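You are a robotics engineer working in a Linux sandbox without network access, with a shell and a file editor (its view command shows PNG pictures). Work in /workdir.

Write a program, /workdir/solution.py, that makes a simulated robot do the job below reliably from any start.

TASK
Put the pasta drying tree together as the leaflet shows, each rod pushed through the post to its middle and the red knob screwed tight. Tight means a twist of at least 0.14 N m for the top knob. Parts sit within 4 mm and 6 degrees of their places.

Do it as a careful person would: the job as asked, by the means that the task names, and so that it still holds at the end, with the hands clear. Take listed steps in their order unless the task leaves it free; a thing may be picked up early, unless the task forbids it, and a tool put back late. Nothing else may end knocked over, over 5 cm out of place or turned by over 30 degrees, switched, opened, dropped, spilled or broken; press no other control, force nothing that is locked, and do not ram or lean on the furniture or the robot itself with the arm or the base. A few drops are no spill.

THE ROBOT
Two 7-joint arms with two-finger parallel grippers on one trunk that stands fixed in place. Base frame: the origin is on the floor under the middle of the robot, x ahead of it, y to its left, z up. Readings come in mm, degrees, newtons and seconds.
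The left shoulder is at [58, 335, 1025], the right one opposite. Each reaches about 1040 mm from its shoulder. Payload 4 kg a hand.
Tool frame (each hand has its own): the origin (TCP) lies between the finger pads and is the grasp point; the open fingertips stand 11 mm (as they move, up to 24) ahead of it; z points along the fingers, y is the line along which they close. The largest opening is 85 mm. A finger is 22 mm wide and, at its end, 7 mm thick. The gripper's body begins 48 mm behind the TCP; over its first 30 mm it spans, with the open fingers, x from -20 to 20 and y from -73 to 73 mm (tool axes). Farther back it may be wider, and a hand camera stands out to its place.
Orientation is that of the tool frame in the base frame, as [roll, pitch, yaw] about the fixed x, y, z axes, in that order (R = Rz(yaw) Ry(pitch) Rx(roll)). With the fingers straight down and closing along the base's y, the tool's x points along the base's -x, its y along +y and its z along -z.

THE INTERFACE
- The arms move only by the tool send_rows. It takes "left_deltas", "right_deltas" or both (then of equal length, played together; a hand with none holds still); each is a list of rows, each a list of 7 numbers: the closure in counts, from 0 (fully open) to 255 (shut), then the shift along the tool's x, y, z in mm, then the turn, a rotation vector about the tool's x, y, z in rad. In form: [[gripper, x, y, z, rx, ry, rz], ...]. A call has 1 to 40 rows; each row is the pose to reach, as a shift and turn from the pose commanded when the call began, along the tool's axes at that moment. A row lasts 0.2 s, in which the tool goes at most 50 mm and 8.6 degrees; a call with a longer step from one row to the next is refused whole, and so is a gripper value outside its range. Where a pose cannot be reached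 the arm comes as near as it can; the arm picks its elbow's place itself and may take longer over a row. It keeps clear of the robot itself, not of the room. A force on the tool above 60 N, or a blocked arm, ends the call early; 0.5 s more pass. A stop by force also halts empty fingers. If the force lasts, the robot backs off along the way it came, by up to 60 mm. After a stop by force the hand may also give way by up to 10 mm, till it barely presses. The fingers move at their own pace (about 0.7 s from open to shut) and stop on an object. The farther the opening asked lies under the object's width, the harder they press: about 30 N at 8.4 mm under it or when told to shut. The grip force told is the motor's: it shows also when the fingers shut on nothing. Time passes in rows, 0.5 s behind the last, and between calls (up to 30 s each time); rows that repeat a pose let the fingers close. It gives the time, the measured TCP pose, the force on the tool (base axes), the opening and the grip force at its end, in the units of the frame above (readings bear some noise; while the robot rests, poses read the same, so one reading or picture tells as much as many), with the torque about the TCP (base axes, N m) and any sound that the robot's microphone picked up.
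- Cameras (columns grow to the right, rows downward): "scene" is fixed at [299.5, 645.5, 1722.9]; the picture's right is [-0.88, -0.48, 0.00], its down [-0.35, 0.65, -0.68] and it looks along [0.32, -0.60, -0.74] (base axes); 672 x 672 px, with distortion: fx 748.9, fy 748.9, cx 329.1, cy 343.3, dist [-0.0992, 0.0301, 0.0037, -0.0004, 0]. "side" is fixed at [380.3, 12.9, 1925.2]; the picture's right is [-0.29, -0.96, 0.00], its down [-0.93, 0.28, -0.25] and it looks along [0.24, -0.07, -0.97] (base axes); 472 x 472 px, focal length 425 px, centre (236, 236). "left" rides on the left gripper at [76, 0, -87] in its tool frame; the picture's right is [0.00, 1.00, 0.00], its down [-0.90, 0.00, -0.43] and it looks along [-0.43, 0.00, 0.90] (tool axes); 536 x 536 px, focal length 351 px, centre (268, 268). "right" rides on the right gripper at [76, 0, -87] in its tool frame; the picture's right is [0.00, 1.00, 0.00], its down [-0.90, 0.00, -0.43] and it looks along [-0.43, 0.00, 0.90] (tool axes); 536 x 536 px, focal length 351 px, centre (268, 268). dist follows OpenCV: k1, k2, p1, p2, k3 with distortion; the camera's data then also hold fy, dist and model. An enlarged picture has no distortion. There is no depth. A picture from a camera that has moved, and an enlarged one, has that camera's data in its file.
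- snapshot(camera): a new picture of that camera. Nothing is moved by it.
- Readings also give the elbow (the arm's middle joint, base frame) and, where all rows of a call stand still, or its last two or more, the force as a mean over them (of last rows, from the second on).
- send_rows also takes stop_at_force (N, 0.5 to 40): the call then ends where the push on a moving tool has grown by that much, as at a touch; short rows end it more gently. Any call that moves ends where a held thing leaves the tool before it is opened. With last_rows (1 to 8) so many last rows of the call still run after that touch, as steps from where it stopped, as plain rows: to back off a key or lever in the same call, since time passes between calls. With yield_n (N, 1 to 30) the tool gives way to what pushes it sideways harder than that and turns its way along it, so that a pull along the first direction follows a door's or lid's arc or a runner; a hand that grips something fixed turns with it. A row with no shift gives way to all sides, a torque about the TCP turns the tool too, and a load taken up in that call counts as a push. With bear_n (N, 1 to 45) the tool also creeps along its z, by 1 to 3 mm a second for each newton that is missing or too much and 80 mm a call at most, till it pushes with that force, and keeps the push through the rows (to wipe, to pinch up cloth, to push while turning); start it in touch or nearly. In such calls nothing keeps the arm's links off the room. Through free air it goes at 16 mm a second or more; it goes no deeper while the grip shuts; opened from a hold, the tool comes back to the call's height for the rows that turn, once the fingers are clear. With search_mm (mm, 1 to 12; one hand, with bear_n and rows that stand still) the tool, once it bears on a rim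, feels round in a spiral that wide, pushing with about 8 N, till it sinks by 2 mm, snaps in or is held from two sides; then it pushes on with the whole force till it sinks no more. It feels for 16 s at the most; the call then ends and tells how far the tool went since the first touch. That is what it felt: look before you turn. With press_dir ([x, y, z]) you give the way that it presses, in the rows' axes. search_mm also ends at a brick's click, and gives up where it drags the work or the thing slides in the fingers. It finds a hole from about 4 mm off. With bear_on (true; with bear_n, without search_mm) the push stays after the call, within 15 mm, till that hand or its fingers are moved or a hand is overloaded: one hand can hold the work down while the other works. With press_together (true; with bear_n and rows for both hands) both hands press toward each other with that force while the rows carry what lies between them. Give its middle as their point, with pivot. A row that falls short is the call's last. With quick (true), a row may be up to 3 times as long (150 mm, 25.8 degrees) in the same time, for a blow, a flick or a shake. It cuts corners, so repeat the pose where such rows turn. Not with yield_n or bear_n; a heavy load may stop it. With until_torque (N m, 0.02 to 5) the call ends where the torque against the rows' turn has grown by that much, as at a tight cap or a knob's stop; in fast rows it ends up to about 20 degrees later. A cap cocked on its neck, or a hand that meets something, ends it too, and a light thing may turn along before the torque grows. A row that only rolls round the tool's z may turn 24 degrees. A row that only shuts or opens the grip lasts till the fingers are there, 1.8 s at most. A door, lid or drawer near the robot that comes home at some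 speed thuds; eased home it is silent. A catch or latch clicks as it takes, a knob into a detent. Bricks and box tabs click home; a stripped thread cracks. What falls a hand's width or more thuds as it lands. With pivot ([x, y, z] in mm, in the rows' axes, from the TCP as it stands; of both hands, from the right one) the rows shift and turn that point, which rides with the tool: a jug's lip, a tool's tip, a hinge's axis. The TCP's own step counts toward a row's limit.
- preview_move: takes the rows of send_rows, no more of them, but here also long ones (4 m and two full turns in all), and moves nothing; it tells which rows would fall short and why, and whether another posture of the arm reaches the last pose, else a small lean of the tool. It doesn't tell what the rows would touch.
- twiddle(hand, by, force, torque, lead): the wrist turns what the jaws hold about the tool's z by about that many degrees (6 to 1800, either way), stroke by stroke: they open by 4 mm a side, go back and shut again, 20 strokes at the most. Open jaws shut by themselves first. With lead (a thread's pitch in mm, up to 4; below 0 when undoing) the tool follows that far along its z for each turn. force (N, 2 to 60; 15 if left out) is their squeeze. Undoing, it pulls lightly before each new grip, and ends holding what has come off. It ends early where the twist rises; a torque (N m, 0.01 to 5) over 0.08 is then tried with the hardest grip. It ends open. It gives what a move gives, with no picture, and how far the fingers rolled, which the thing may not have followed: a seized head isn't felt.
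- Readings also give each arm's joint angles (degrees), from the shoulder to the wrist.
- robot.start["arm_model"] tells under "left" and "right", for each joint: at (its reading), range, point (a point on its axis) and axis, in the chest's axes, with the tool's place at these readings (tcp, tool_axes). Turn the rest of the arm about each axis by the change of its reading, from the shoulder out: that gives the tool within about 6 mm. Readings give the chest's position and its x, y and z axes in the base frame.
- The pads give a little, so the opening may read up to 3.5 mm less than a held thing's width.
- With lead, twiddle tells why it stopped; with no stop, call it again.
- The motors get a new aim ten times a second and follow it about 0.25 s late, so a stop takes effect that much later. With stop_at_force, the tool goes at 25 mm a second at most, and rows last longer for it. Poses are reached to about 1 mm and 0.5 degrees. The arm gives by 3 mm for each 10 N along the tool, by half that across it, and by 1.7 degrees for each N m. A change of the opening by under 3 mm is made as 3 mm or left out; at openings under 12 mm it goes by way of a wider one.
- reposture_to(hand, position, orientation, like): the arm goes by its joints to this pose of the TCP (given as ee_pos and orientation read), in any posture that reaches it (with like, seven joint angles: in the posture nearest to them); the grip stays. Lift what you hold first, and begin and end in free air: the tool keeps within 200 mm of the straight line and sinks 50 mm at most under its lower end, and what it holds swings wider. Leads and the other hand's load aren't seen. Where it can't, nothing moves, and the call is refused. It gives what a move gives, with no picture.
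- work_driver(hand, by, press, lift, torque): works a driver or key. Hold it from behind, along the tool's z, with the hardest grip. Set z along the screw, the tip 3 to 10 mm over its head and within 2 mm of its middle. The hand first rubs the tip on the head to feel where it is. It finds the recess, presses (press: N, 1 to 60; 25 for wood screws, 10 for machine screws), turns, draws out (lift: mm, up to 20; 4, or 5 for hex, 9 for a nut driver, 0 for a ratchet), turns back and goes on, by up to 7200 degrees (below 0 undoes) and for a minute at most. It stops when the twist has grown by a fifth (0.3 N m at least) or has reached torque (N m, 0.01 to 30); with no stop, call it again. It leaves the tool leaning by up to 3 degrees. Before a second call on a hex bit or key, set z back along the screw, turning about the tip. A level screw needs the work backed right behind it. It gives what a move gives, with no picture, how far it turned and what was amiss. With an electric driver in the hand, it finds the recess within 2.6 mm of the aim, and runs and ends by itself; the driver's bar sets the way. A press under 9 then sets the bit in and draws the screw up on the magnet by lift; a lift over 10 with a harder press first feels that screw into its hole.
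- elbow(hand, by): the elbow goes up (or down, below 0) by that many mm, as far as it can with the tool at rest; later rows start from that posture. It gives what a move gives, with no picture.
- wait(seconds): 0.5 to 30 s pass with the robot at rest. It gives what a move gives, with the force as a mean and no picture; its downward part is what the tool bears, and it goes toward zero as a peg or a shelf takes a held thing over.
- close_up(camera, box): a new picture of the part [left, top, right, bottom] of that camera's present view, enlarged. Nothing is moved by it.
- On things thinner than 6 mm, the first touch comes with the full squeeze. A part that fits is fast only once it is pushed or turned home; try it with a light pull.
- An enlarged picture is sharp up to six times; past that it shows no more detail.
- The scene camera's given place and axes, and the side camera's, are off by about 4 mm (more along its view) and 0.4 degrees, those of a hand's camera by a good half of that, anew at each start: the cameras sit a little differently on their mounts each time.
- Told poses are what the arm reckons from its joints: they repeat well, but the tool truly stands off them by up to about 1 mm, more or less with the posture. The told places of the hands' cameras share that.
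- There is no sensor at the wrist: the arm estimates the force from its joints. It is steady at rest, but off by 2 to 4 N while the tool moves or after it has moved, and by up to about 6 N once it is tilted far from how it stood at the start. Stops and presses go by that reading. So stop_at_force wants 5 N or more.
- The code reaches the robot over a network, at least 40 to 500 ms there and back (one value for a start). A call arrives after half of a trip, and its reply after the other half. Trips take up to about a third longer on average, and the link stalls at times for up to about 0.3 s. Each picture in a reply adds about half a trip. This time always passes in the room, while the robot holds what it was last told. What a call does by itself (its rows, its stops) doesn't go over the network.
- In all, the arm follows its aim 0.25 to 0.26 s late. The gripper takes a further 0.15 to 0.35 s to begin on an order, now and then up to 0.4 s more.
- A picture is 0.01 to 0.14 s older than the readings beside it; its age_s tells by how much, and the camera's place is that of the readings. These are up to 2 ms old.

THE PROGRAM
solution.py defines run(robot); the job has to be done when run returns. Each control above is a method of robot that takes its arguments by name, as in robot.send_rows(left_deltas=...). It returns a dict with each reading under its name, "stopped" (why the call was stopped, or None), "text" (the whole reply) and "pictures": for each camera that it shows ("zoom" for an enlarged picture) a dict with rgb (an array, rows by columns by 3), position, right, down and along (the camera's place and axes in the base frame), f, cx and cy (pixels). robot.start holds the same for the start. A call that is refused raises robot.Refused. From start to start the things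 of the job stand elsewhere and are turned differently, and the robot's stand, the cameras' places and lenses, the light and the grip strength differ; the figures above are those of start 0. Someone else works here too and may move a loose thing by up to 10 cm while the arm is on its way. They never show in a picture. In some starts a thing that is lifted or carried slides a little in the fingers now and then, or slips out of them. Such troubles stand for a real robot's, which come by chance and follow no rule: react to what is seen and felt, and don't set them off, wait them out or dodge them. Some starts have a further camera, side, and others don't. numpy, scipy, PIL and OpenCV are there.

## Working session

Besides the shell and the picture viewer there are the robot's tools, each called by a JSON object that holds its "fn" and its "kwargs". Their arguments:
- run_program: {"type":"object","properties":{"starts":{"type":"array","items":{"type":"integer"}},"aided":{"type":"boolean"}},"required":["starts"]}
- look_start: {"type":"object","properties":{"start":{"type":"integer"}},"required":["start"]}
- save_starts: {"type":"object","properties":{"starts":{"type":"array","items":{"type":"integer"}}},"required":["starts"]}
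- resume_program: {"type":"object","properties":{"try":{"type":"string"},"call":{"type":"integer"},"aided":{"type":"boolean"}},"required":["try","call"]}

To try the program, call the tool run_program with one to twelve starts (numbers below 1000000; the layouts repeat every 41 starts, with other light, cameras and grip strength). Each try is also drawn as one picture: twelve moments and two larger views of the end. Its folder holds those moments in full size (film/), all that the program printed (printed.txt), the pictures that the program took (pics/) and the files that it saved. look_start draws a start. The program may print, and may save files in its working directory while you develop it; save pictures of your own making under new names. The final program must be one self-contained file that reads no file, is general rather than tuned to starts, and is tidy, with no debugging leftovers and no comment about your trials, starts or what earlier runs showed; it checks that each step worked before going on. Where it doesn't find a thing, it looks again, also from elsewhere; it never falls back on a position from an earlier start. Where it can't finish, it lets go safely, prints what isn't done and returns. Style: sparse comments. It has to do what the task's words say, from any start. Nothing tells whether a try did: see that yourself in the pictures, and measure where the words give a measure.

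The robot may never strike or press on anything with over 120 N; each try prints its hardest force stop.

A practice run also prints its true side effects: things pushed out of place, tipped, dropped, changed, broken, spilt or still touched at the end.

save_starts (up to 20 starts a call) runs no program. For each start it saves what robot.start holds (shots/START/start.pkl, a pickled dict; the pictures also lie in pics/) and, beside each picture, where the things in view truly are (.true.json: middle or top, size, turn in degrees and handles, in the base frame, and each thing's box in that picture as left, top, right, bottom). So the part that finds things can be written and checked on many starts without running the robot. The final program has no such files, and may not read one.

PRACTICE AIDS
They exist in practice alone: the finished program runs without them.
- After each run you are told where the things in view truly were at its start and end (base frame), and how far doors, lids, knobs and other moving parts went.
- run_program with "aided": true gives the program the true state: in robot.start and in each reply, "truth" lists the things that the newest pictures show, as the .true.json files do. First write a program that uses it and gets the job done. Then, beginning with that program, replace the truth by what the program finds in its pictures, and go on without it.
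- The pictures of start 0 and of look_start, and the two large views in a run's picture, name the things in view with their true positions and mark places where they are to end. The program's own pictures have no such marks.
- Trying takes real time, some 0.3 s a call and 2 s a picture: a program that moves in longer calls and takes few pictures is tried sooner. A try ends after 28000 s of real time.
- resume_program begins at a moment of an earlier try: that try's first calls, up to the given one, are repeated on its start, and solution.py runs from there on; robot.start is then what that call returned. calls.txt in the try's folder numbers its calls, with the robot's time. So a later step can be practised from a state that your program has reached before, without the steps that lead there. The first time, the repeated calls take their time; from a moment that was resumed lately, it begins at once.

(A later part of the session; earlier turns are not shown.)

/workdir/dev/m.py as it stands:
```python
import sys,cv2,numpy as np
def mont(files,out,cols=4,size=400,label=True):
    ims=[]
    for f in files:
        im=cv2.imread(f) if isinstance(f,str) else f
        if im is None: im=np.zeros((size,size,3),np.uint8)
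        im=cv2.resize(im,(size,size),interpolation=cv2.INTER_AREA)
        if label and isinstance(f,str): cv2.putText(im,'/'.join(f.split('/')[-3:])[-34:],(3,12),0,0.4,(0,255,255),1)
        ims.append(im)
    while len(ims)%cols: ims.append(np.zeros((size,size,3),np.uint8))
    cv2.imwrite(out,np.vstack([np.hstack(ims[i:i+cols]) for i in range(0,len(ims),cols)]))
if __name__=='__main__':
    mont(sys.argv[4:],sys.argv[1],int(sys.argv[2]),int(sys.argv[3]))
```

View /workdir/pics/a.png

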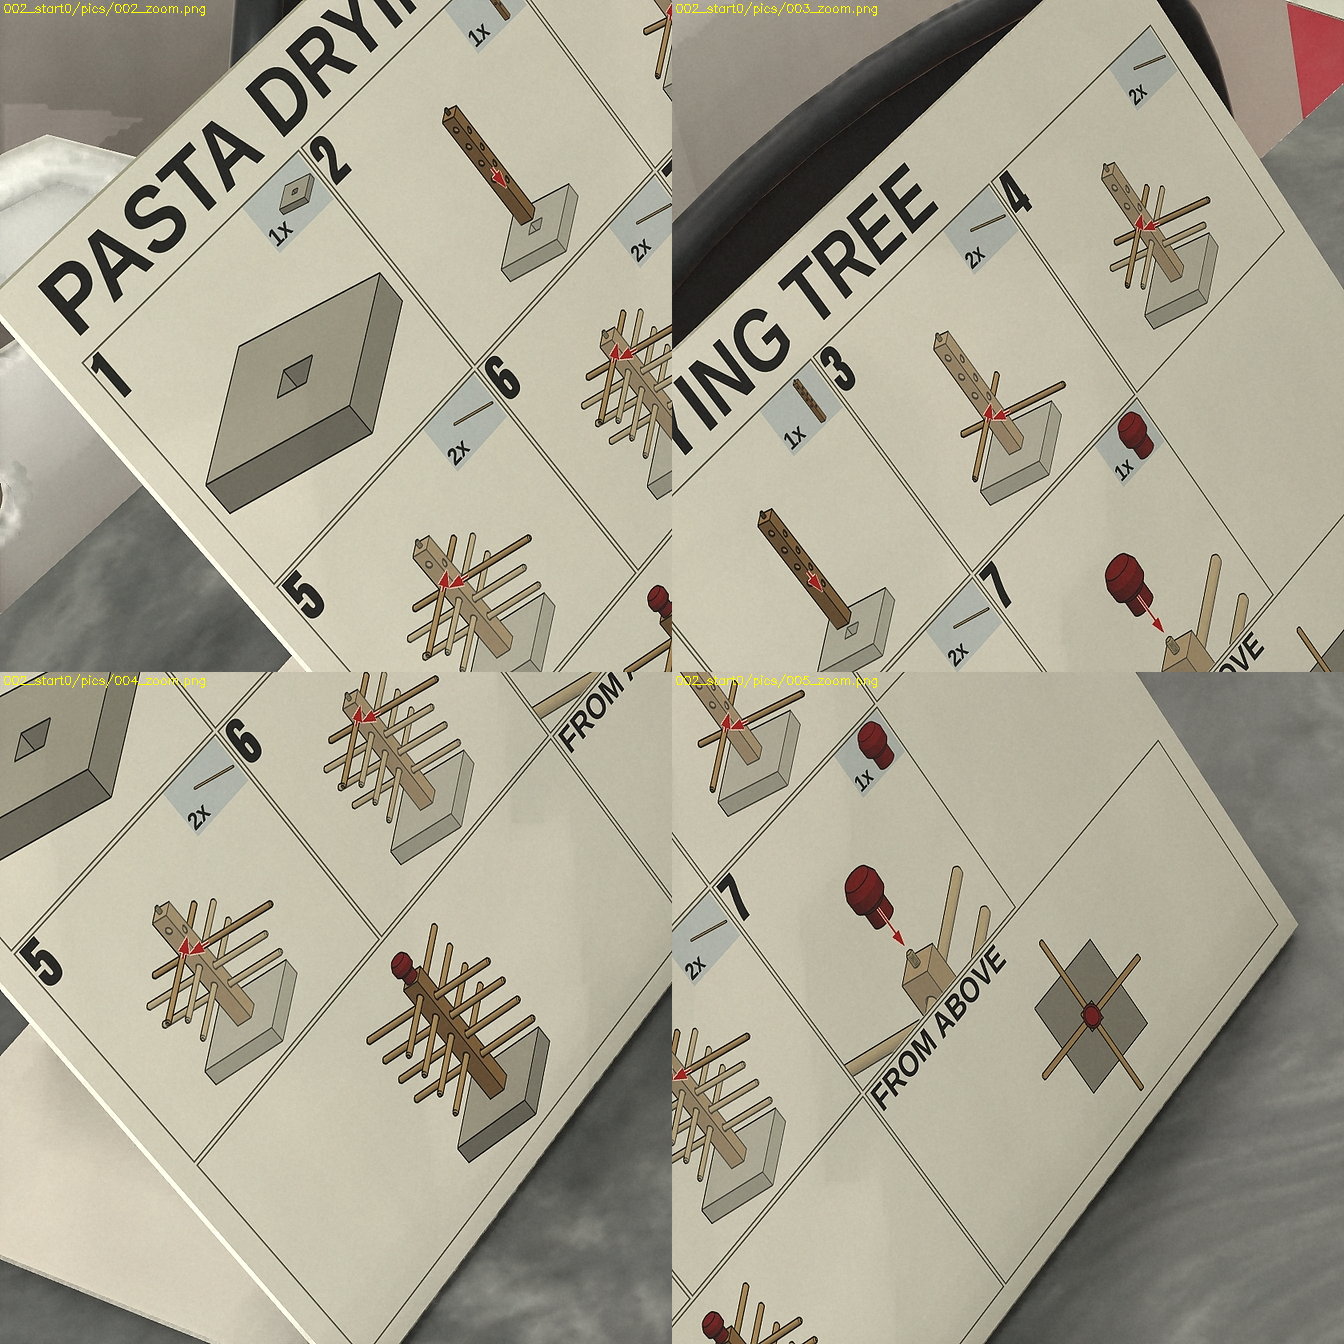

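View /workdir/pics/b.png

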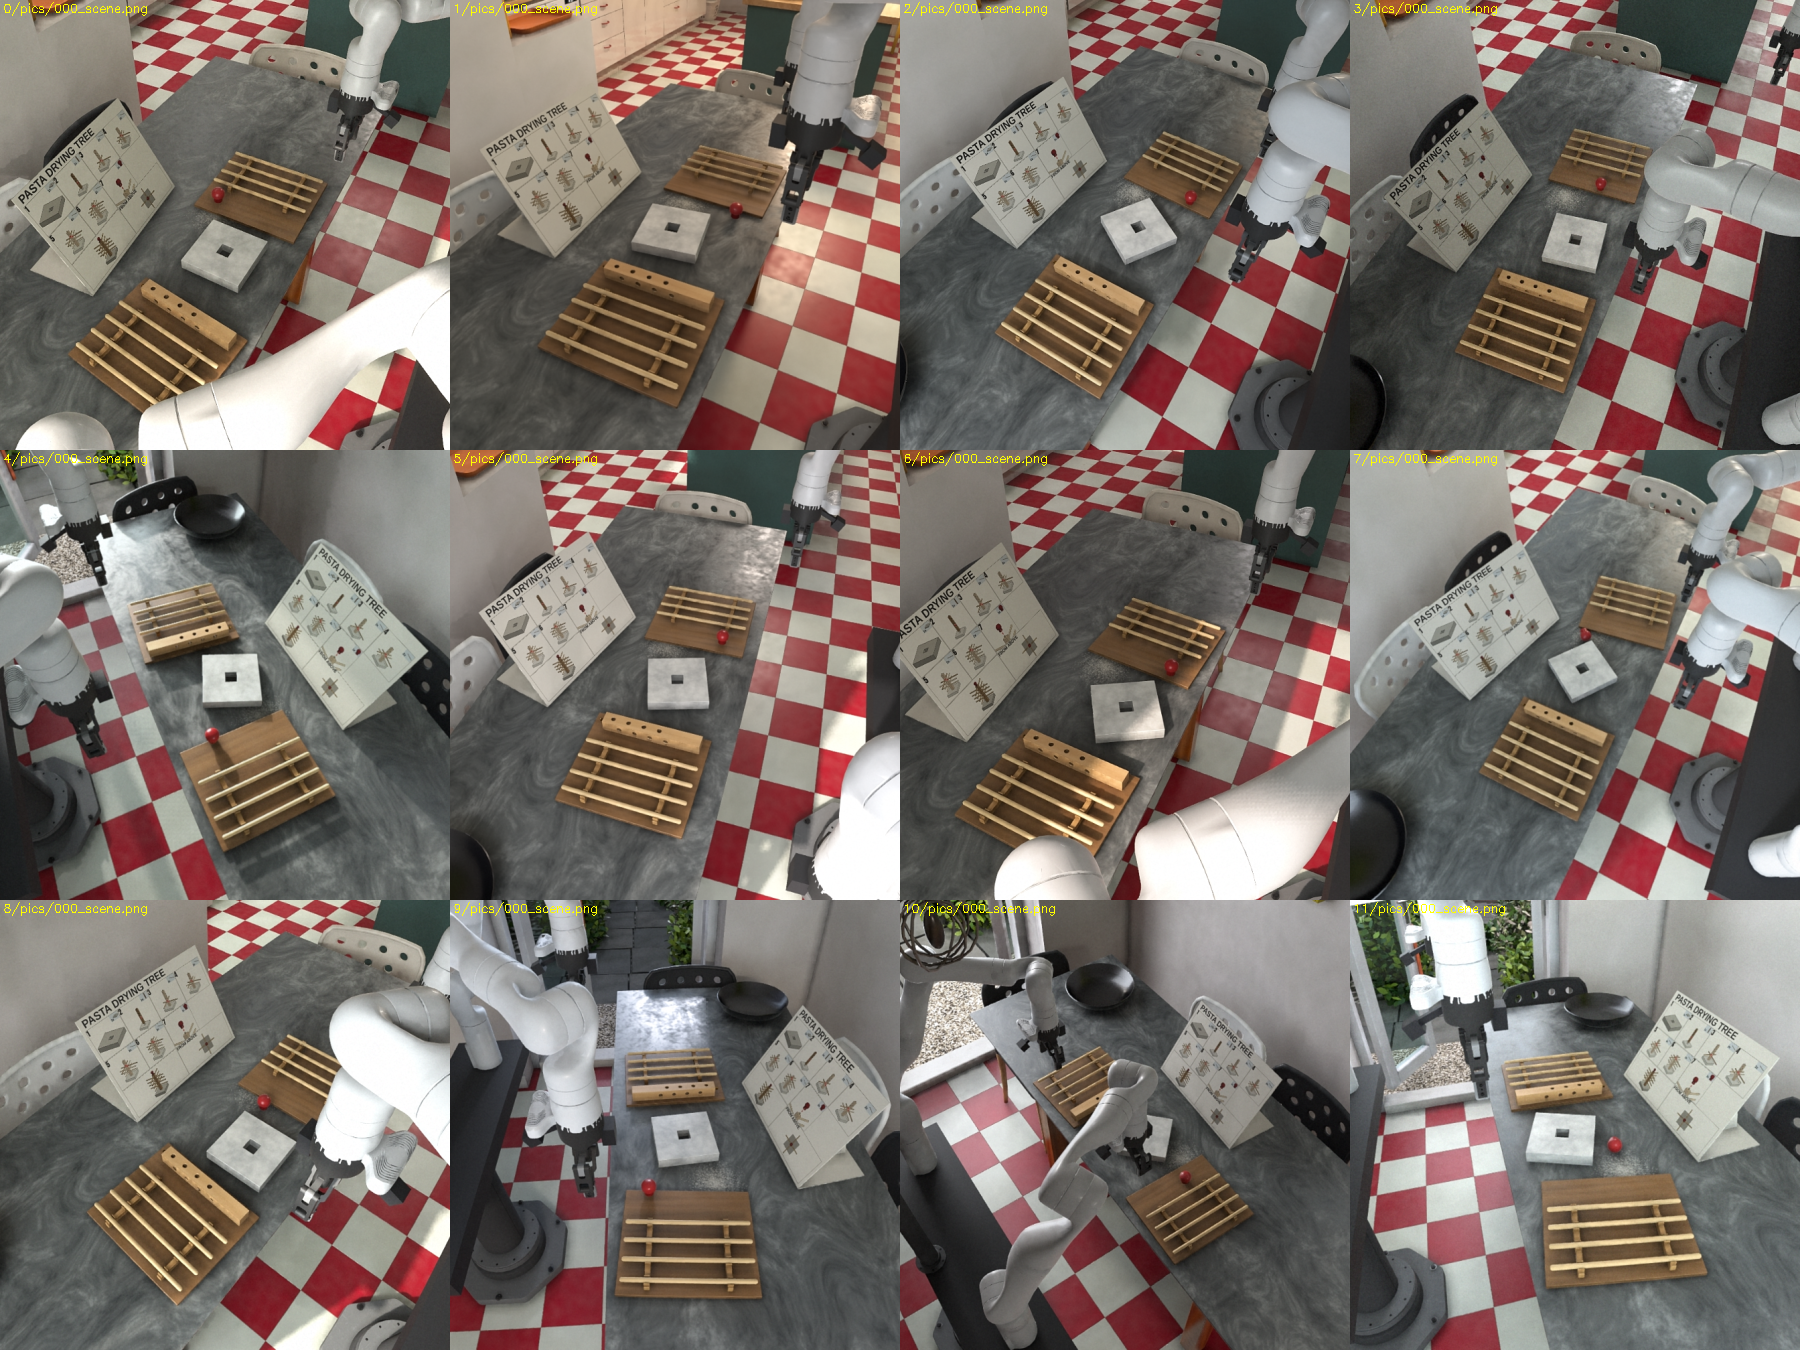

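{"fn": "save_starts", "kwargs": {"starts": [41,42,43,44,45,46,47,48,49,50,51,52,53,54,55,56,57,58,59,60]}}

```text
shots/41: start.pkl, pics/000_scene.true.json, pics/000_right.true.json, pics/000_left.true.json, pics/000_side.true.json
shots/42: start.pkl, pics/000_scene.true.json, pics/000_right.true.json, pics/000_left.true.json, pics/000_side.true.json
shots/43: start.pkl, pics/000_scene.true.json, pics/000_right.true.json, pics/000_left.true.json, pics/000_side.true.json
shots/44: start.pkl, pics/000_scene.true.json, pics/000_right.true.json, pics/000_left.true.json, pics/000_side.true.json
shots/45: start.pkl, pics/000_scene.true.json, pics/000_right.true.json, pics/000_left.true.json, pics/000_side.true.json
shots/46: start.pkl, pics/000_scene.true.json, pics/000_right.true.json, pics/000_left.true.json, pics/000_side.true.json
shots/47: start.pkl, pics/000_scene.true.json, pics/000_right.true.json, pics/000_left.true.json, pics/000_side.true.json
shots/48: start.pkl, pics/000_scene.true.json, pics/000_right.true.json, pics/000_left.true.json, pics/000_side.true.json
shots/49: start.pkl, pics/000_scene.true.json, pics/000_right.true.json, pics/000_left.true.json, pics/000_side.true.json
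shots/50: start.pkl, pics/000_scene.true.json, pics/000_right.true.json, pics/000_left.true.json, pics/000_side.true.json
shots/51: start.pkl, pics/000_scene.true.json, pics/000_right.true.json, pics/000_left.true.json, pics/000_side.true.json
shots/52: start.pkl, pics/000_scene.true.json, pics/000_right.true.json, pics/000_left.true.json, pics/000_side.true.json
shots/53: start.pkl, pics/000_scene.true.json, pics/000_right.true.json, pics/000_left.true.json, pics/000_side.true.json
shots/54: start.pkl, pics/000_scene.true.json, pics/000_right.true.json, pics/000_left.true.json, pics/000_side.true.json
shots/55: start.pkl, pics/000_scene.true.json, pics/000_right.true.json, pics/000_left.true.json, pics/000_side.true.json
shots/56: start.pkl, pics/000_scene.true.json, pics/000_right.true.json, pics/000_left.true.json, pics/000_side.true.json
shots/57: start.pkl, pics/000_scene.true.json, pics/000_right.true.json, pics/000_left.true.json, pics/000_side.true.json
shots/58: start.pkl, pics/000_scene.true.json, pics/000_right.true.json, pics/000_left.true.json, pics/000_side.true.json
shots/59: start.pkl, pics/000_scene.true.json, pics/000_right.true.json, pics/000_left.true.json, pics/000_side.true.json
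shots/60: start.pkl, pics/000_scene.true.json, pics/000_right.true.json, pics/000_left.true.json, pics/000_side.true.json
```

```bash
cd /workdir; cat > dev/tab.py <<'E'
import json,glob,pickle,numpy as np
def truth(s):
    T=[]
    for f in sorted(glob.glob(f'/workdir/shots/{s}/pics/*.true.json')):
        for t in json.load(open(f))['things']:
            if not any(u['name']==t['name'] and u['centre']==t['centre'] for u in T): T.append(t)
    return T
if __name__=='__main__':
  names=set()
  for s in list(range(20))+[41,42,43,44]:
    T=truth(s); st=pickle.load(open(f'shots/{s}/start.pkl','rb'))
    names|={(t['name'],tuple(t['size'])) for t in T}
    print(s,' '.join(f"{t['name'][:6]}{[int(c) for c in t['centre']]}{int(t['yaw'])}".replace(' ','') for t in T if t['name']!='drying rod'), len([t for t in T if t['name']=='drying rod']))
    print('     L',np.round(st['left_ee_pos']).astype(int),np.round(st['left_orientation']).astype(int),'R',np.round(st['right_ee_pos']).astype(int),np.round(st['right_orientation']).astype(int),'cam',st['pictures']['scene']['position'].astype(int),st['pictures']['scene']['f'],st['pictures']['left']['f'],'side' in st['pictures'])
  print(names)
  print(st.keys()); print({k:v for k,v in st['pictures']['scene'].items() if k!='rgb'})
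E
python3 dev/tab.py
```

```text
0 marble[676,-66,755]89 drille[670,135,766]-97 topkn[788,-235,770]163 rodbo[690,-320,755]-90 8
     L [ 438  616 1043] [-180    0 -180] R [ 476 -263 1040] [180   0 180] cam [ 299  645 1722] 748.9 351.3 True
1 marble[735,-43,755]-80 drille[687,140,766]-87 topkn[618,-192,760]102 rodbo[697,-341,755]-90 postb[682,238,755]-87 8
     L [ 438  139 1078] [ 180    0 -180] R [ 542 -316  990] [-180    0 -180] cam [ 390  662 1443] 616.4 351.3 True
2 marble[731,-10,755]-32 drille[731,200,766]-88 topkn[653,-185,770]-94 rodbo[724,-294,755]-91 8
     L [ 438  141 1069] [-180    0 -180] R [ 500 -214 1038] [-180    0 -180] cam [ 437  552 1630] 572.4 351.3 True
3 marble[711,64,755]-81 drille[734,250,766]-86 topkn[718,-164,770]93 postb[726,348,755]-86 8
     L [ 489  238 1053] [-180    0  180] R [ 317 -564 1059] [180   0 180] cam [ 481  632 1751] 589.5 351.3 True
4 marble[787,-152,755]157 drille[736,27,766]-95 topkn[666,-296,770]23 postb[743,125,755]-95 8
     L [ 538   72 1068] [-180    0  180] R [ 432 -329 1074] [ 180    0 -180] cam [ 505 -671 1642] 562.8 351.3 True
5 marble[689,-41,755]-162 drille[707,143,766]-91 topkn[608,-240,770]-53 rodbo[690,-326,755]-89 8
     L [ 335  543 1060] [-180    0  180] R [ 453 -300 1052] [-180    0 -180] cam [ 466  752 1689] 683.3 351.3 True
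6 marble[693,-59,755]31 drille[739,125,766]-93 topkn[645,-230,770]-134 rodbo[724,-341,755]-95 8
     L [ 440  614 1057] [180   0 180] R [ 477 -262 1074] [-180    0 -180] cam [ 354  710 1707] 785.1 351.3 True
7 marble[719,58,755]-34 drille[688,245,766]-88 topkn[772,-72,758]-149 rodbo[683,-250,755]-82 postb[684,343,755]-88 8
     L [ 431  158 1052] [-180    0  180] R [ 512 -182 1003] [-180    0  180] cam [ 482  592 1710] 528.7 351.3 True
8 marble[664,-14,755]-89 drille[696,140,766]-93 topkn[728,-154,760]-141 rodbo[681,-303,755]-90 postb[701,237,755]-93 8
     L [ 433  156 1076] [ 180    0 -180] R [ 463 -285 1044] [ 180    0 -180] cam [ 372  466 1627] 620.4 351.3 True
9 marble[698,-95,755]4 drille[692,91,766]-89 topkn[597,-263,770]-103 rodbo[678,-394,755]-95 postb[689,189,755]-89 8
     L [ 454   75 1076] [180   0 180] R [ 498 -376  988] [-180    0  180] cam [ 606 -829 1551] 594.7 351.3 True
10 marble[714,-6,755]44 drille[688,204,766]-87 topkn[716,-214,770]-7 postb[682,302,755]-87 rodbo[673,-292,755]-92 8
     L [ 531  253 1018] [-180    0  180] R [ 499 -215 1060] [-180    0  180] cam [  31 -840 2239] 826.0 351.3 True
11 marble[652,-100,755]69 drille[699,86,766]-92 topkn[769,-162,757]107 rodbo[689,-384,755]-101 postb[702,184,755]-92 8
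     L [ 437  143 1060] [ 180    0 -180] R [ 466 -280 1073] [180   0 180] cam [ 454 -862 1415] 606.0 351.3 True
12 marble[735,-51,755]-126 drille[689,159,766]-88 topkn[758,-226,770]-127 postb[685,257,755]-88 8
     L [ 445  115 1042] [180   0 180] R [ 370 -688 1002] [180   0 180] cam [ 392 -946 1582] 756.2 351.3 True
13 marble[688,61,755]-76 drille[673,220,766]-94 topkn[712,-121,760]-124 postb[680,318,755]-94 rodbo[677,-276,755]-88 8
     L [ 499  216 1035] [-180    0  180] R [ 440 -132 1091] [180   0 180] cam [ 567  819 1463] 611.7 351.3 True
14 marble[667,67,755]-91 drille[686,222,766]-96 topkn[639,-131,760]172 rodbo[674,-278,755]-88 8
     L [ 415  199 1083] [180   0 180] R [ 438 -137 1089] [ 180    0 -180] cam [ 500 -699 1569] 583.7 351.3 True
15 marble[654,-17,755]-94 drille[690,136,766]-93 topkn[714,-130,760]-25 rodbo[695,-333,755]-92 8
     L [ 431  624 1038] [180   0 180] R [ 482 -251 1008] [-180    0  180] cam [  34  635 2052] 826.0 351.3 True
16 marble[700,48,755]75 drille[679,220,766]-99 topkn[638,-128,770]39 rodbo[701,-239,755]-92 postb[693,317,755]-99 8
     L [ 478  258 1053] [-180    0  180] R [ 485 -244 1038] [ 180    0 -180] cam [1183  -54 1680] 525.4 351.3 True
17 marble[729,-111,755]111 drille[705,110,766]-85 topkn[562,-287,770]124 rodbo[674,-393,755]-86 postb[695,207,755]-85 8
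     L [ 527  134 1022] [-180    0 -180] R [ 521 -349 1009] [ 180    0 -180] cam [ 488 -891 1428] 621.6 351.3 True
18 marble[686,57,755]-69 drille[682,214,766]-89 topkn[746,-144,770]-97 rodbo[677,-249,755]-92 postb[680,312,755]-89 8
     L [ 428  168 1078] [-180    0 -180] R [ 510 -188 1001] [-180    0  180] cam [ 369  500 1677] 564.7 351.3 True
19 marble[650,-146,755]62 drille[676,13,766]-89 topkn[632,-339,770]70 postb[674,111,755]-89 rodbo[693,-461,755]-95 8
     L [ 543   12 1065] [180   0 180] R [ 432 -331 1081] [180   0 180] cam [ 503 -811 1615] 572.6 351.3 True
41 marble[676,-66,755]89 drille[670,135,766]-97 topkn[788,-235,770]163 postb[682,232,755]-97 rodbo[690,-320,755]-90 8
     L [ 516  169 1037] [-180    0  180] R [ 463 -286 1053] [-180    0  180] cam [ 438 -575 1639] 570.2 351.3 True
42 marble[735,-43,755]-80 drille[687,140,766]-87 topkn[618,-192,760]102 postb[682,238,755]-87 rodbo[697,-341,755]-90 8
     L [ 531  115 1012] [-180    0  180] R [ 457 -295 1026] [180   0 180] cam [ 495 -719 1540] 588.7 351.3 True
43 marble[731,-10,755]-32 drille[731,200,766]-88 topkn[653,-185,770]-94 rodbo[724,-294,755]-91 postb[727,298,755]-88 8
     L [ 497  220 1039] [-180    0  180] R [ 506 -200 1009] [-180    0 -180] cam [ 482 -625 1580] 583.3 351.3 True
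44 marble[711,64,755]-81 drille[734,250,766]-86 topkn[718,-164,770]93 rodbo[753,-271,755]-86 postb[726,348,755]-86 8
     L [ 482  253 1023] [180   0 180] R [ 515 -174 1002] [-180    0  180] cam [ 334  752 1952] 748.6 351.3 True
{('drilled post', (32.0, 32.0, 262.0)), ('drying rod', (10.0, 10.0, 280.0)), ('rod board', (260.0, 300.0, 30.0)), ('post board', (260.0, 300.0, 30.0)), ('top knob', (36.0, 36.0, 40.0)), ('marble foot', (160.0, 160.0, 30.0))}
dict_keys(['stopped', 'text', 'time', 'left_ee_pos', 'left_orientation', 'left_wrist_force', 'left_ft_torque', 'left_finger_gap', 'left_finger_force', 'left_joint angles', 'left_elbow', 'right_ee_pos', 'right_orientation', 'right_wrist_force', 'right_ft_torque', 'right_finger_gap', 'right_finger_force', 'right_joint angles', 'right_elbow', 'chest position', 'chest axes', 'pictures', 'arm_model'])
{'position': array([ 334.9,  752. , 1952.5]), 'right': array([-0.8754, -0.4834,  0.    ]), 'down': array([-0.3958,  0.7167, -0.5742]), 'along': array([ 0.2776, -0.5026, -0.8187]), 'f': 748.6, 'cx': 329.1, 'cy': 343.3, 'fy': 748.6, 'dist': array([-0.0992,  0.0301,  0.0037, -0.0004,  0.    ]), 'model': 'radial', 'age_s': 0.089}
```

View /workdir/pics/c.png

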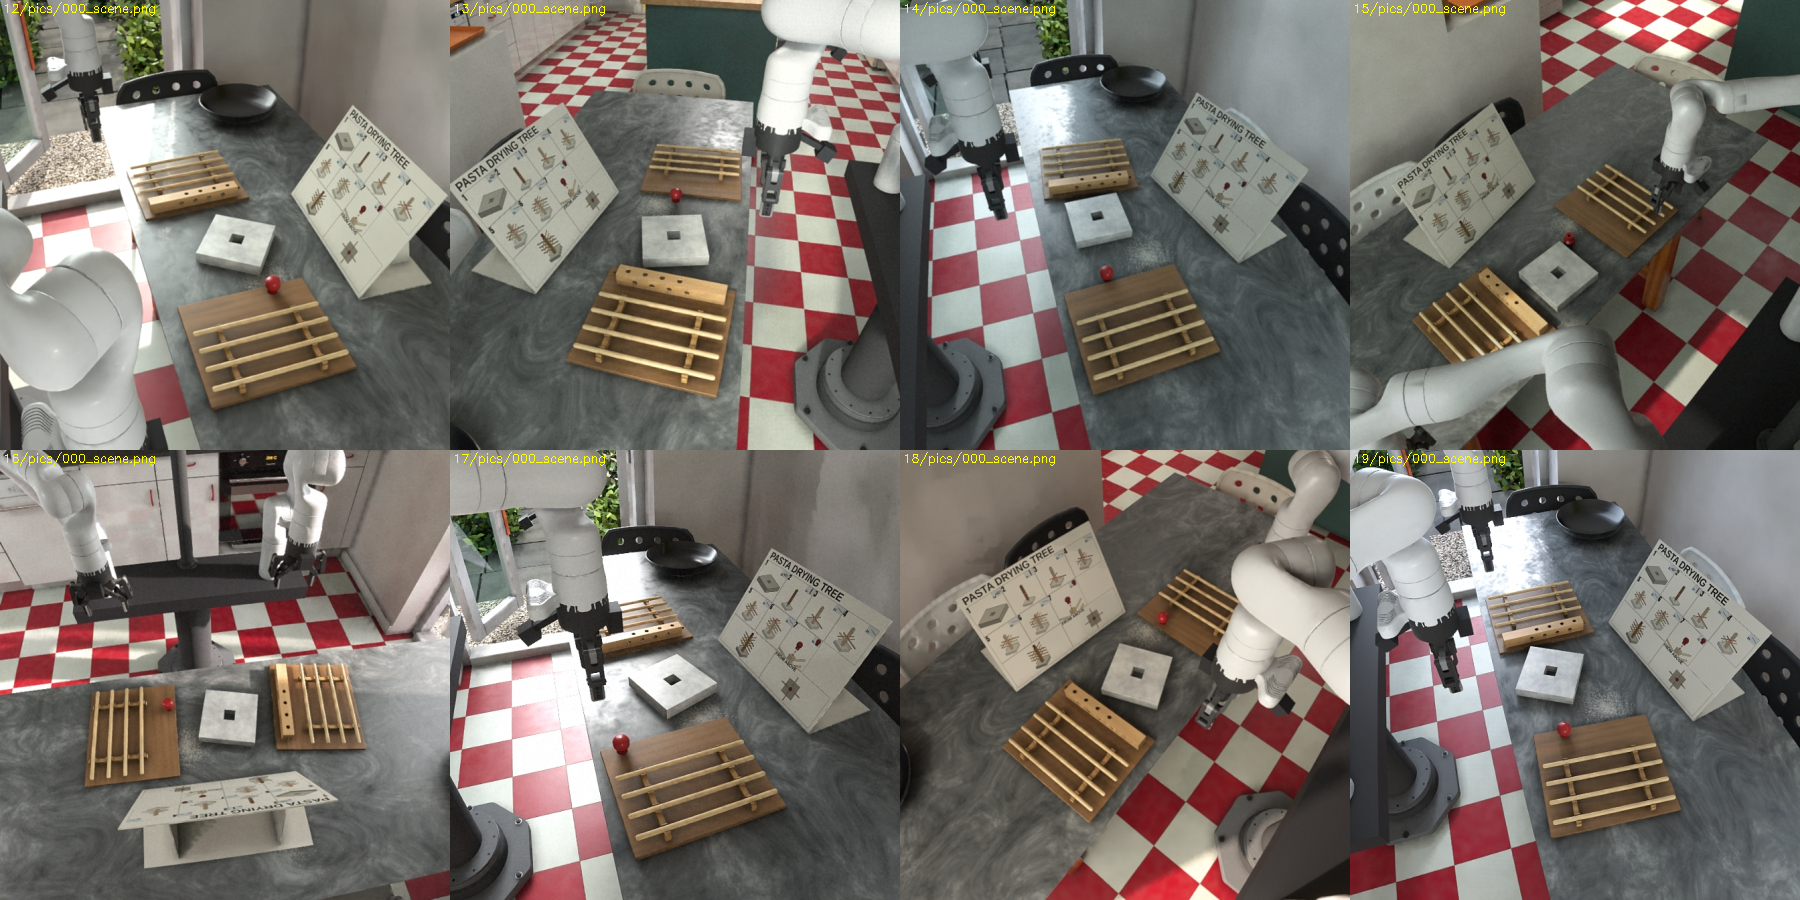

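```bash
cd /workdir; cat > dev/t2.py <<'E'
import sys; sys.path.insert(0,'dev')
from tab import *
from m import *
ims=[]
for s in list(range(20))+[48,52]:
    T=truth(s)
    k=[t for t in T if t['name']=='top knob'][0]
    print(s,k['centre'],k['yaw'],k['tilt'],k['foot_top_z'], [(t['tilt']) for t in T])
    for c in ['scene','right']:
        for t in json.load(open(f'shots/{s}/pics/000_{c}.true.json'))['things']:
            if t['name']=='top knob':
                b=t['box']; im=cv2.imread(f'shots/{s}/pics/000_{c}.png'); cx,cy=(b[0]+b[2])//2,(b[1]+b[3])//2
                im=cv2.resize(cv2.getRectSubPix(im,(60,60),(cx,cy)),(200,200),interpolation=cv2.INTER_CUBIC); cv2.putText(im,f'{s} {c}',(3,15),0,.5,(0,255,255)); ims.append(im)
mont(ims,'pics/a.png',8,200)
print([ (s,'side' in pickle.load(open(f'shots/{s}/start.pkl','rb'))['pictures']) for s in range(41,61)])
E
python3 dev/t2.py
```

```text
0 [788.0, -235.0, 770.0] 163.0 0 [750.0, 790.0] [0, 90, 90, 90, 90, 90, 90, 90, 90, 90, 0, 0]
1 [618.0, -192.0, 760.0] 102.0 0 [740.0, 780.0] [0, 90, 90, 90, 90, 90, 90, 90, 90, 90, 0, 0, 0]
2 [653.0, -185.0, 770.0] -94.0 0 [750.0, 790.0] [0, 90, 90, 90, 90, 90, 90, 90, 90, 90, 0, 0]
3 [718.0, -164.0, 770.0] 93.0 0 [750.0, 790.0] [0, 90, 90, 90, 90, 90, 90, 90, 90, 90, 0, 0]
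4 [666.0, -296.0, 770.0] 23.0 0 [750.0, 790.0] [0, 90, 90, 90, 90, 90, 90, 90, 90, 90, 0, 0]
5 [608.0, -240.0, 770.0] -53.0 0 [750.0, 790.0] [0, 90, 90, 90, 90, 90, 90, 90, 90, 90, 0, 0]
6 [645.0, -230.0, 770.0] -134.0 0 [750.0, 790.0] [0, 90, 90, 90, 90, 90, 90, 90, 90, 90, 0, 0]
7 [772.0, -72.0, 758.0] -149.0 87 [736.0, 780.0] [0, 90, 90, 90, 90, 90, 90, 90, 90, 90, 87, 0, 0]
8 [728.0, -154.0, 760.0] -141.0 0 [740.0, 780.0] [0, 90, 90, 90, 90, 90, 90, 90, 90, 90, 0, 0, 0]
9 [597.0, -263.0, 770.0] -103.0 0 [750.0, 790.0] [0, 90, 90, 90, 90, 90, 90, 90, 90, 90, 0, 0, 0]
10 [716.0, -214.0, 770.0] -7.0 0 [750.0, 790.0] [0, 90, 90, 90, 90, 90, 90, 90, 90, 90, 0, 0, 0]
11 [769.0, -162.0, 757.0] 107.0 73 [731.0, 783.0] [0, 90, 90, 90, 90, 90, 90, 90, 90, 90, 73, 0, 0]
12 [758.0, -226.0, 770.0] -127.0 0 [750.0, 790.0] [0, 90, 90, 90, 90, 90, 90, 90, 90, 90, 0, 0]Traceback (most recent call last):
  File "/workdir/dev/t2.py", line 12, in <module>
    b=t['box']; im=cv2.imread(f'shots/{s}/pics/000_{c}.png'); cx,cy=(b[0]+b[2])//2,(b[1]+b[3])//2
      ~^^^^^^^
KeyError: 'box'
```

View /workdir/pics/a.png

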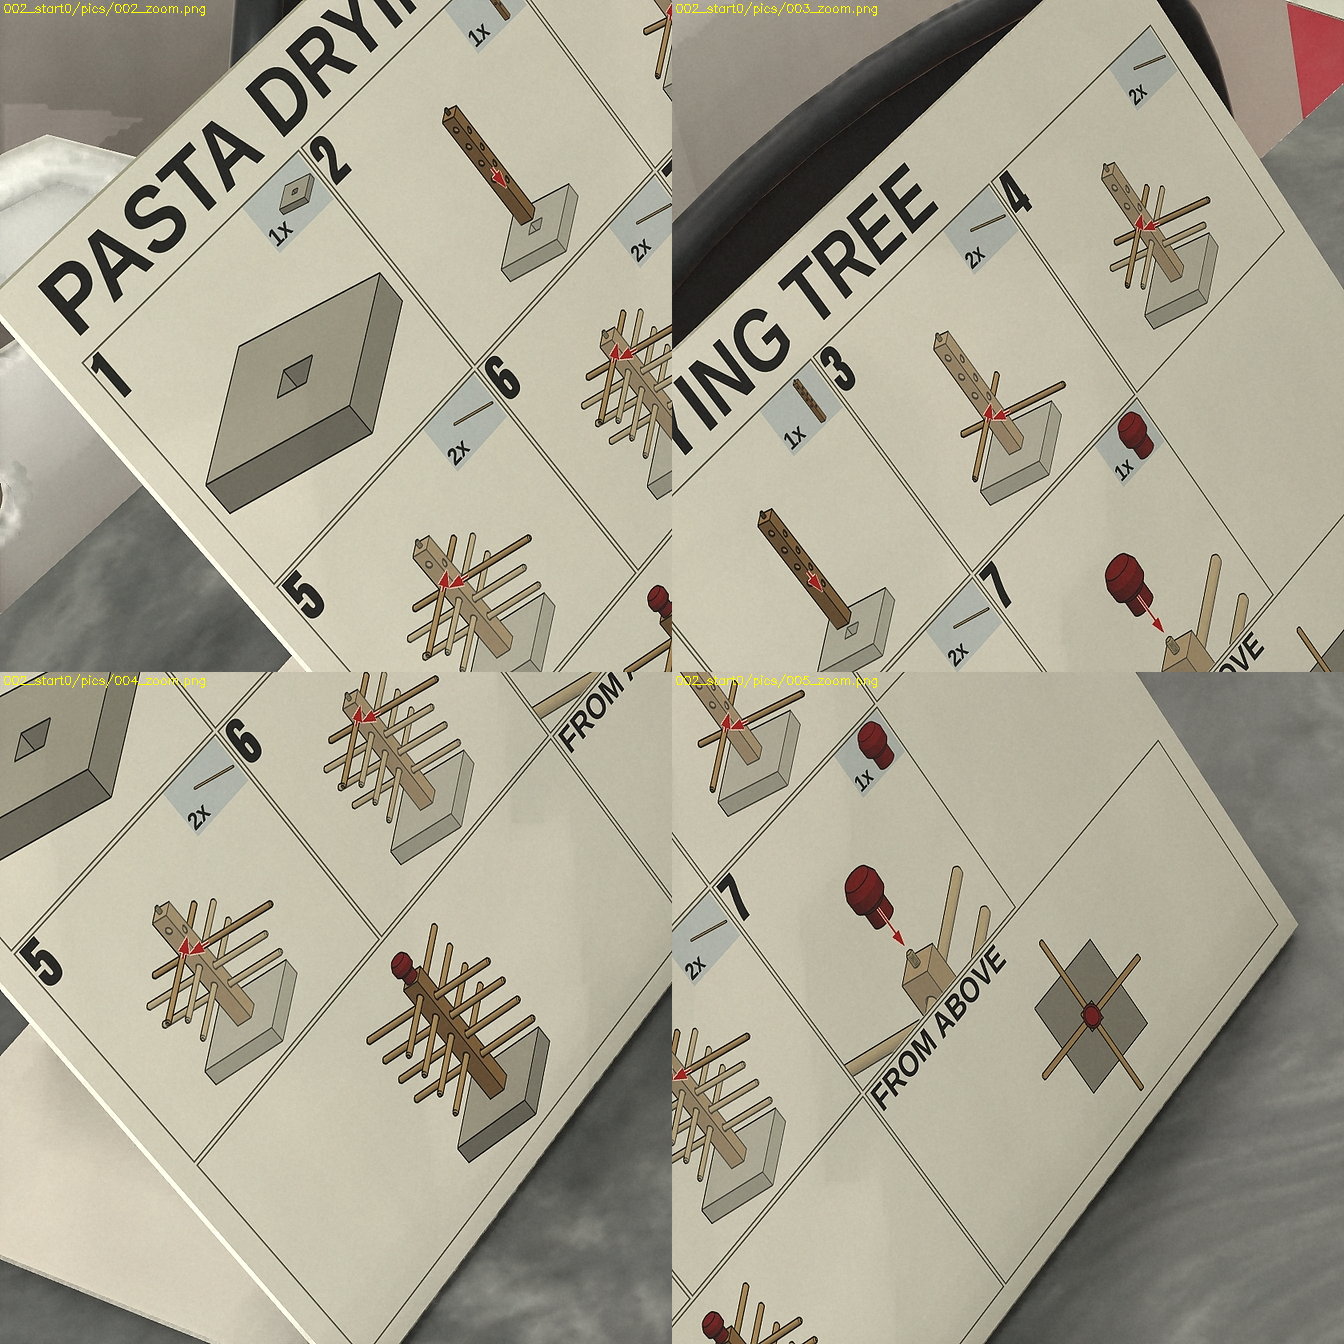

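```bash
cd /workdir; cat > dev/base.py <<'E'
import numpy as np, cv2, pickle
from scipy.spatial.transform import Rotation as Rot
from scipy.optimize import least_squares
np.set_printoptions(precision=2, suppress=True, linewidth=160)
UP=np.array([0,0,1.])
def unit(v):
    v=np.asarray(v,float); return v/np.linalg.norm(v)
def rot(axis,deg): return Rot.from_rotvec(unit(axis)*np.radians(deg)).as_matrix()
def heading(deg): return np.array([np.cos(np.radians(deg)),np.sin(np.radians(deg)),0])
def pose(p,R):
    T=np.eye(4); T[:3,:3]=R; T[:3,3]=p; return T
def frame(z,x):
    z=unit(z); x=unit(np.asarray(x,float)-np.dot(x,z)*z); return np.column_stack([x,np.cross(z,x),z])
def shifted(T,d):
    T=T.copy(); T[:3,3]+=d; return T
def interp(A,B,t):
    r=Rot.from_matrix(A[:3,:3].T@B[:3,:3]).as_rotvec()
    return pose(A[:3,3]+(B[:3,3]-A[:3,3])*t,A[:3,:3]@Rot.from_rotvec(r*t).as_matrix())
def dist(A,B):
    return np.linalg.norm(A[:3,3]-B[:3,3]),np.degrees(Rot.from_matrix(A[:3,:3].T@B[:3,:3]).magnitude())
class Bot:
    def __init__(s,robot,grip=(0,0)):
        s.r=robot; s.last=dict(robot.start); s.grip={'left':grip[0],'right':grip[1]}
    def upd(s,r):
        s.last.update(r); return r
    def T(s,h): return pose(s.last[h+'_ee_pos'],Rot.from_euler('xyz',s.last[h+'_orientation'],degrees=True).as_matrix())
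    def rows(s,h,Ts,g=None):
        A=np.linalg.inv(s.T(h)); out=[]
        for T in Ts:
            D=A@T; out.append([s.grip[h] if g is None else g,*map(float,D[:3,3]),*map(float,Rot.from_matrix(D[:3,:3]).as_rotvec())])
        return out
    def move(s,h,*Ts,step=40,turn=7,**kw):
        A=s.T(h); P=[]
        for B in Ts:
            d,a=dist(A,B); n=max(1,int(np.ceil(max(d/step,a/turn))))
            P+=[interp(A,B,(i+1)/n) for i in range(n)]; A=B
        for i in range(0,len(P),40):
            r=s.upd(s.r.send_rows(**{h+'_deltas':s.rows(h,P[i:i+40])},**kw))
            if r['stopped']: break
        s.say(h,'move',Ts[-1]); return r
    def say(s,h,tag='',T=None):
        L=s.last
        print(f"{tag} {h} t={L['time']} p={np.array(L[h+'_ee_pos'])} err={np.array(dist(T,s.T(h))) if T is not None else ''} F={np.array(L[h+'_wrist_force'])} M={np.array(L[h+'_ft_torque'])} gap={L[h+'_finger_gap']} gf={L[h+'_finger_force']} q={np.round(L[h+'_joint angles']).astype(int)} stop={L['stopped']}")
        extra=[l for l in L['text'].split('\n') if not l.startswith(('time','left_','right_','chest'))]
        if extra: print('    ',extra)
    def jaw(s,h,g,n=1):
        s.grip[h]=g; r=s.upd(s.r.send_rows(**{h+'_deltas':[[g,0,0,0,0,0,0]]*n})); s.say(h,'jaw'); return r
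    def repost(s,h,T,like=None):
        kw={} if like is None else {'like':[float(v) for v in like]}
        r=s.upd(s.r.reposture_to(hand=h,position=T[:3,3].tolist(),orientation=Rot.from_matrix(T[:3,:3]).as_euler('xyz',degrees=True).tolist(),**kw)); s.say(h,'repost',T); return r
    def snap(s,c): return s.r.snapshot(camera=c)['pictures'][c]
    def zoom(s,c,box): return s.r.close_up(camera=c,box=[float(v) for v in box])['pictures']['zoom']
    def zoom_at(s,c,P,half):
        if c in('left','right'):
            T=s.T(c); p=(np.linalg.inv(T)@np.r_[P,1])[:3]-[76,0,-87]; z=p@[-.4305,0,.9026]
            u,v=268+351.3*p[1]/z,268+351.3*(p@[-.9026,0,-.4305])/z; r=351.3*half/z
        else:
            pic=s.r.start['pictures'][c]; u,v=project(pic,P); r=pic['f']*half/((P-pic['position'])@pic['along'])
        return s.zoom(c,[u-r,v-r,u+r,v+r])
def project(c,P):
    d=np.asarray(P,float)-c['position']; z=d@c['along']; x=d@c['right']/z; y=d@c['down']/z
    if 'dist' in c:
        k1,k2,p1,p2,k3=c['dist']; r2=x*x+y*y; g=1+k1*r2+k2*r2*r2+k3*r2**3
        x,y=x*g+2*p1*x*y+p2*(r2+2*x*x),y*g+p1*(r2+2*y*y)+2*p2*x*y
    return np.stack([c['cx']+c['f']*x,c['cy']+c.get('fy',c['f'])*y],-1)
def look_pose(target,d,along,down):
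    along=unit(along); down=unit(np.asarray(down,float)-np.dot(down,along)*along); right=np.cross(down,along)
    C=np.column_stack([right,down,along]); Ct=np.array([[0,1,0],[-.9026,0,-.4305],[-.4305,0,.9026]]).T
    R=C@Ct.T
    return pose(np.asarray(target,float)-along*d-R@[76,0,-87],R)
def thing(robot,name): return [t for t in robot.start['truth'] if t['name']==name]
E
cat > solution.py <<'E'
import sys,os; sys.path.insert(0,'/workdir/dev')
print(os.getcwd(), os.listdir('.'), os.path.exists('/workdir/dev/base.py'))
from base import *
def run(robot):
    b=Bot(robot)
    r=b.move('left',look_pose([670,135,766],300,[.3,0,-1],[1,0,0]))
    print(r['text']); print(r['pictures'].keys())
    b.snap('left')
    for x in (560,670,780): b.zoom_at('left',np.array([x,135-(x-670)*.12,770]),60)
    r=b.move('right',look_pose([676,-66,770],300,[.3,0.3,-1],[1,0,0]))
    b.snap('right'); b.zoom_at('right',np.array([676,-66,770]),110); b.zoom_at('right',np.array([676,-66,770]),40)
    b.zoom_at('scene',b.T('right')[:3,3]+[0,0,100],170)
    b.zoom_at('side',b.T('right')[:3,3]+[0,0,100],170)
    b.zoom_at('scene',np.array([788,-235,770.]),60)
    print(robot.preview_move(right_deltas=[[0,-300,0,0,0,0,0]]))
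E
```

```text
(no output)
```

{"fn": "run_program", "kwargs": {"starts": [0]}}

```text
start 0: the program ran to its end; ended at 8 s after 13 calls; force stops 0; side effects: none; picture: runs/004_start0/film.png
truly, at the start (base frame, mm): marble foot middle [676.0, -66.0, 755.0], turned 89.0 degrees; drilled post middle [670.0, 135.0, 766.0], turned -97.0 degrees; drying rod middle [696.0, 336.0, 769.0], turned -97.0 degrees; drying rod middle [690.0, 292.0, 769.0], turned -97.0 degrees; drying rod middle [684.0, 247.0, 769.0], turned -97.0 degrees; drying rod middle [678.0, 202.0, 769.0], turned -97.0 degrees; drying rod middle [691.0, -425.0, 769.0], turned -90.0 degrees; drying rod middle [690.0, -380.0, 769.0], turned -90.0 degrees; drying rod middle [690.0, -335.0, 769.0], turned -90.0 degrees; drying rod middle [690.0, -290.0, 769.0], turned -90.0 degrees; top knob middle [788.0, -235.0, 770.0], turned 163.0 degrees; rod board middle [690.0, -320.0, 755.0], turned -90.0 degrees
truly, at the end (base frame, mm): marble foot middle [676.0, -66.0, 755.0], turned 89.0 degrees; drilled post middle [670.0, 135.0, 766.0], turned -97.0 degrees; drying rod middle [696.0, 336.0, 769.0], turned -97.0 degrees; drying rod middle [690.0, 292.0, 769.0], turned -97.0 degrees; drying rod middle [684.0, 247.0, 769.0], turned -97.0 degrees; drying rod middle [678.0, 202.0, 769.0], turned -97.0 degrees; drying rod middle [691.0, -425.0, 769.0], turned -90.0 degrees; drying rod middle [690.0, -380.0, 769.0], turned -90.0 degrees; drying rod middle [690.0, -335.0, 769.0], turned -90.0 degrees; drying rod middle [690.0, -290.0, 769.0], turned -90.0 degrees; top knob middle [788.0, -235.0, 770.0], turned 163.0 degrees; post board middle [682.0, 232.0, 755.0], turned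 -97.0 degrees; rod board middle [690.0, -320.0, 755.0], turned -90.0 degrees; leaflet middle [1008.0, -14.0, 873.0], turned -86.0 degrees
/workdir/runs/004_start0 ['.link', 'solution.py', 'printed.txt', 'pics'] True
move left t=4.5 p=[644.7 134.6 956. ] err=[1.01 0.22] F=[-1.4  0.6  1.5] M=[-0.25 -0.04 -0.11] gap=85.3 gf=0.1 q=[  35   70   94   37  -80  118 -176] stop=None
     ["left joints allow a turn about the tool's z of: [350.0, 0.0]"]
time: 4.5
left_ee_pos: [644.7, 134.6, 956.0]
left_orientation: [179.9, -8.6, -180.0]
left_wrist_force: [-1.4, 0.6, 1.5]
left_ft_torque: [-0.25, -0.04, -0.11]
left_finger_gap: 85.3
left_finger_force: 0.1
left_joint angles: [34.8, 69.5, 94.5, 36.7, -80.1, 117.5, -175.5]
left_elbow: [391.9, 114.0, 1166.0]
right_ee_pos: [475.9, -263.4, 1040.2]
right_orientation: [180.0, 0.1, 179.9]
right_wrist_force: [0.3, 0.6, -1.7]
right_ft_torque: [-0.02, 0.06, -0.19]
right_finger_gap: 85.3
right_finger_force: 0.1
right_joint angles: [-36.1, 36.2, -78.9, 87.0, 35.5, 85.9, 136.7]
right_elbow: [249.9, -482.0, 1368.1]
left joints allow a turn about the tool's z of: [350.0, 0.0]
chest position: [-0.2, -0.2, 1024.6]
chest axes: [[1.0, 0.0, 0.0], [0.0, 1.0, 0.0], [0.0, 0.0, 1.0]]
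dict_keys([])
move right t=6.8 p=[ 653.7 -120.4  951.3] err=[0.74 0.26] F=[ 0.1 -2.  -0.7] M=[ 0.27  0.11 -0.14] gap=85.3 gf=0.1 q=[ -4  66 -67  38  38  96 149] stop=None
     ["right joints allow a turn about the tool's z of: [350.0, -30.0]"]
{'stopped': None, 'text': 'right hand would fall short: row 1 (row 1: joint 4 at its end (1 is at the shoulder); short by 250.0 mm and 0.0 degrees; no clear posture reaches the last pose from here)', 'right hand would fall short': 'row 1 (row 1: joint 4 at its end (1 is at the shoulder); short by 250.0 mm and 0.0 degrees; no clear posture reaches the last pose from here)', 'pictures': {}}
```

```bash
cd /workdir; ls runs/004_start0/pics/*.png; python3 dev/m.py pics/a.png 3 536 $(ls runs/004_start0/pics/*.png | grep -v 000_ | head -9)
```

```text
runs/004_start0/pics/000_left.png
runs/004_start0/pics/000_right.png
runs/004_start0/pics/000_scene.png
runs/004_start0/pics/000_side.png
runs/004_start0/pics/002_left.png
runs/004_start0/pics/003_zoom.png
runs/004_start0/pics/004_zoom.png
runs/004_start0/pics/005_zoom.png
runs/004_start0/pics/008_right.png
runs/004_start0/pics/009_zoom.png
runs/004_start0/pics/010_zoom.png
runs/004_start0/pics/011_zoom.png
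runs/004_start0/pics/012_zoom.png
runs/004_start0/pics/013_zoom.png
```

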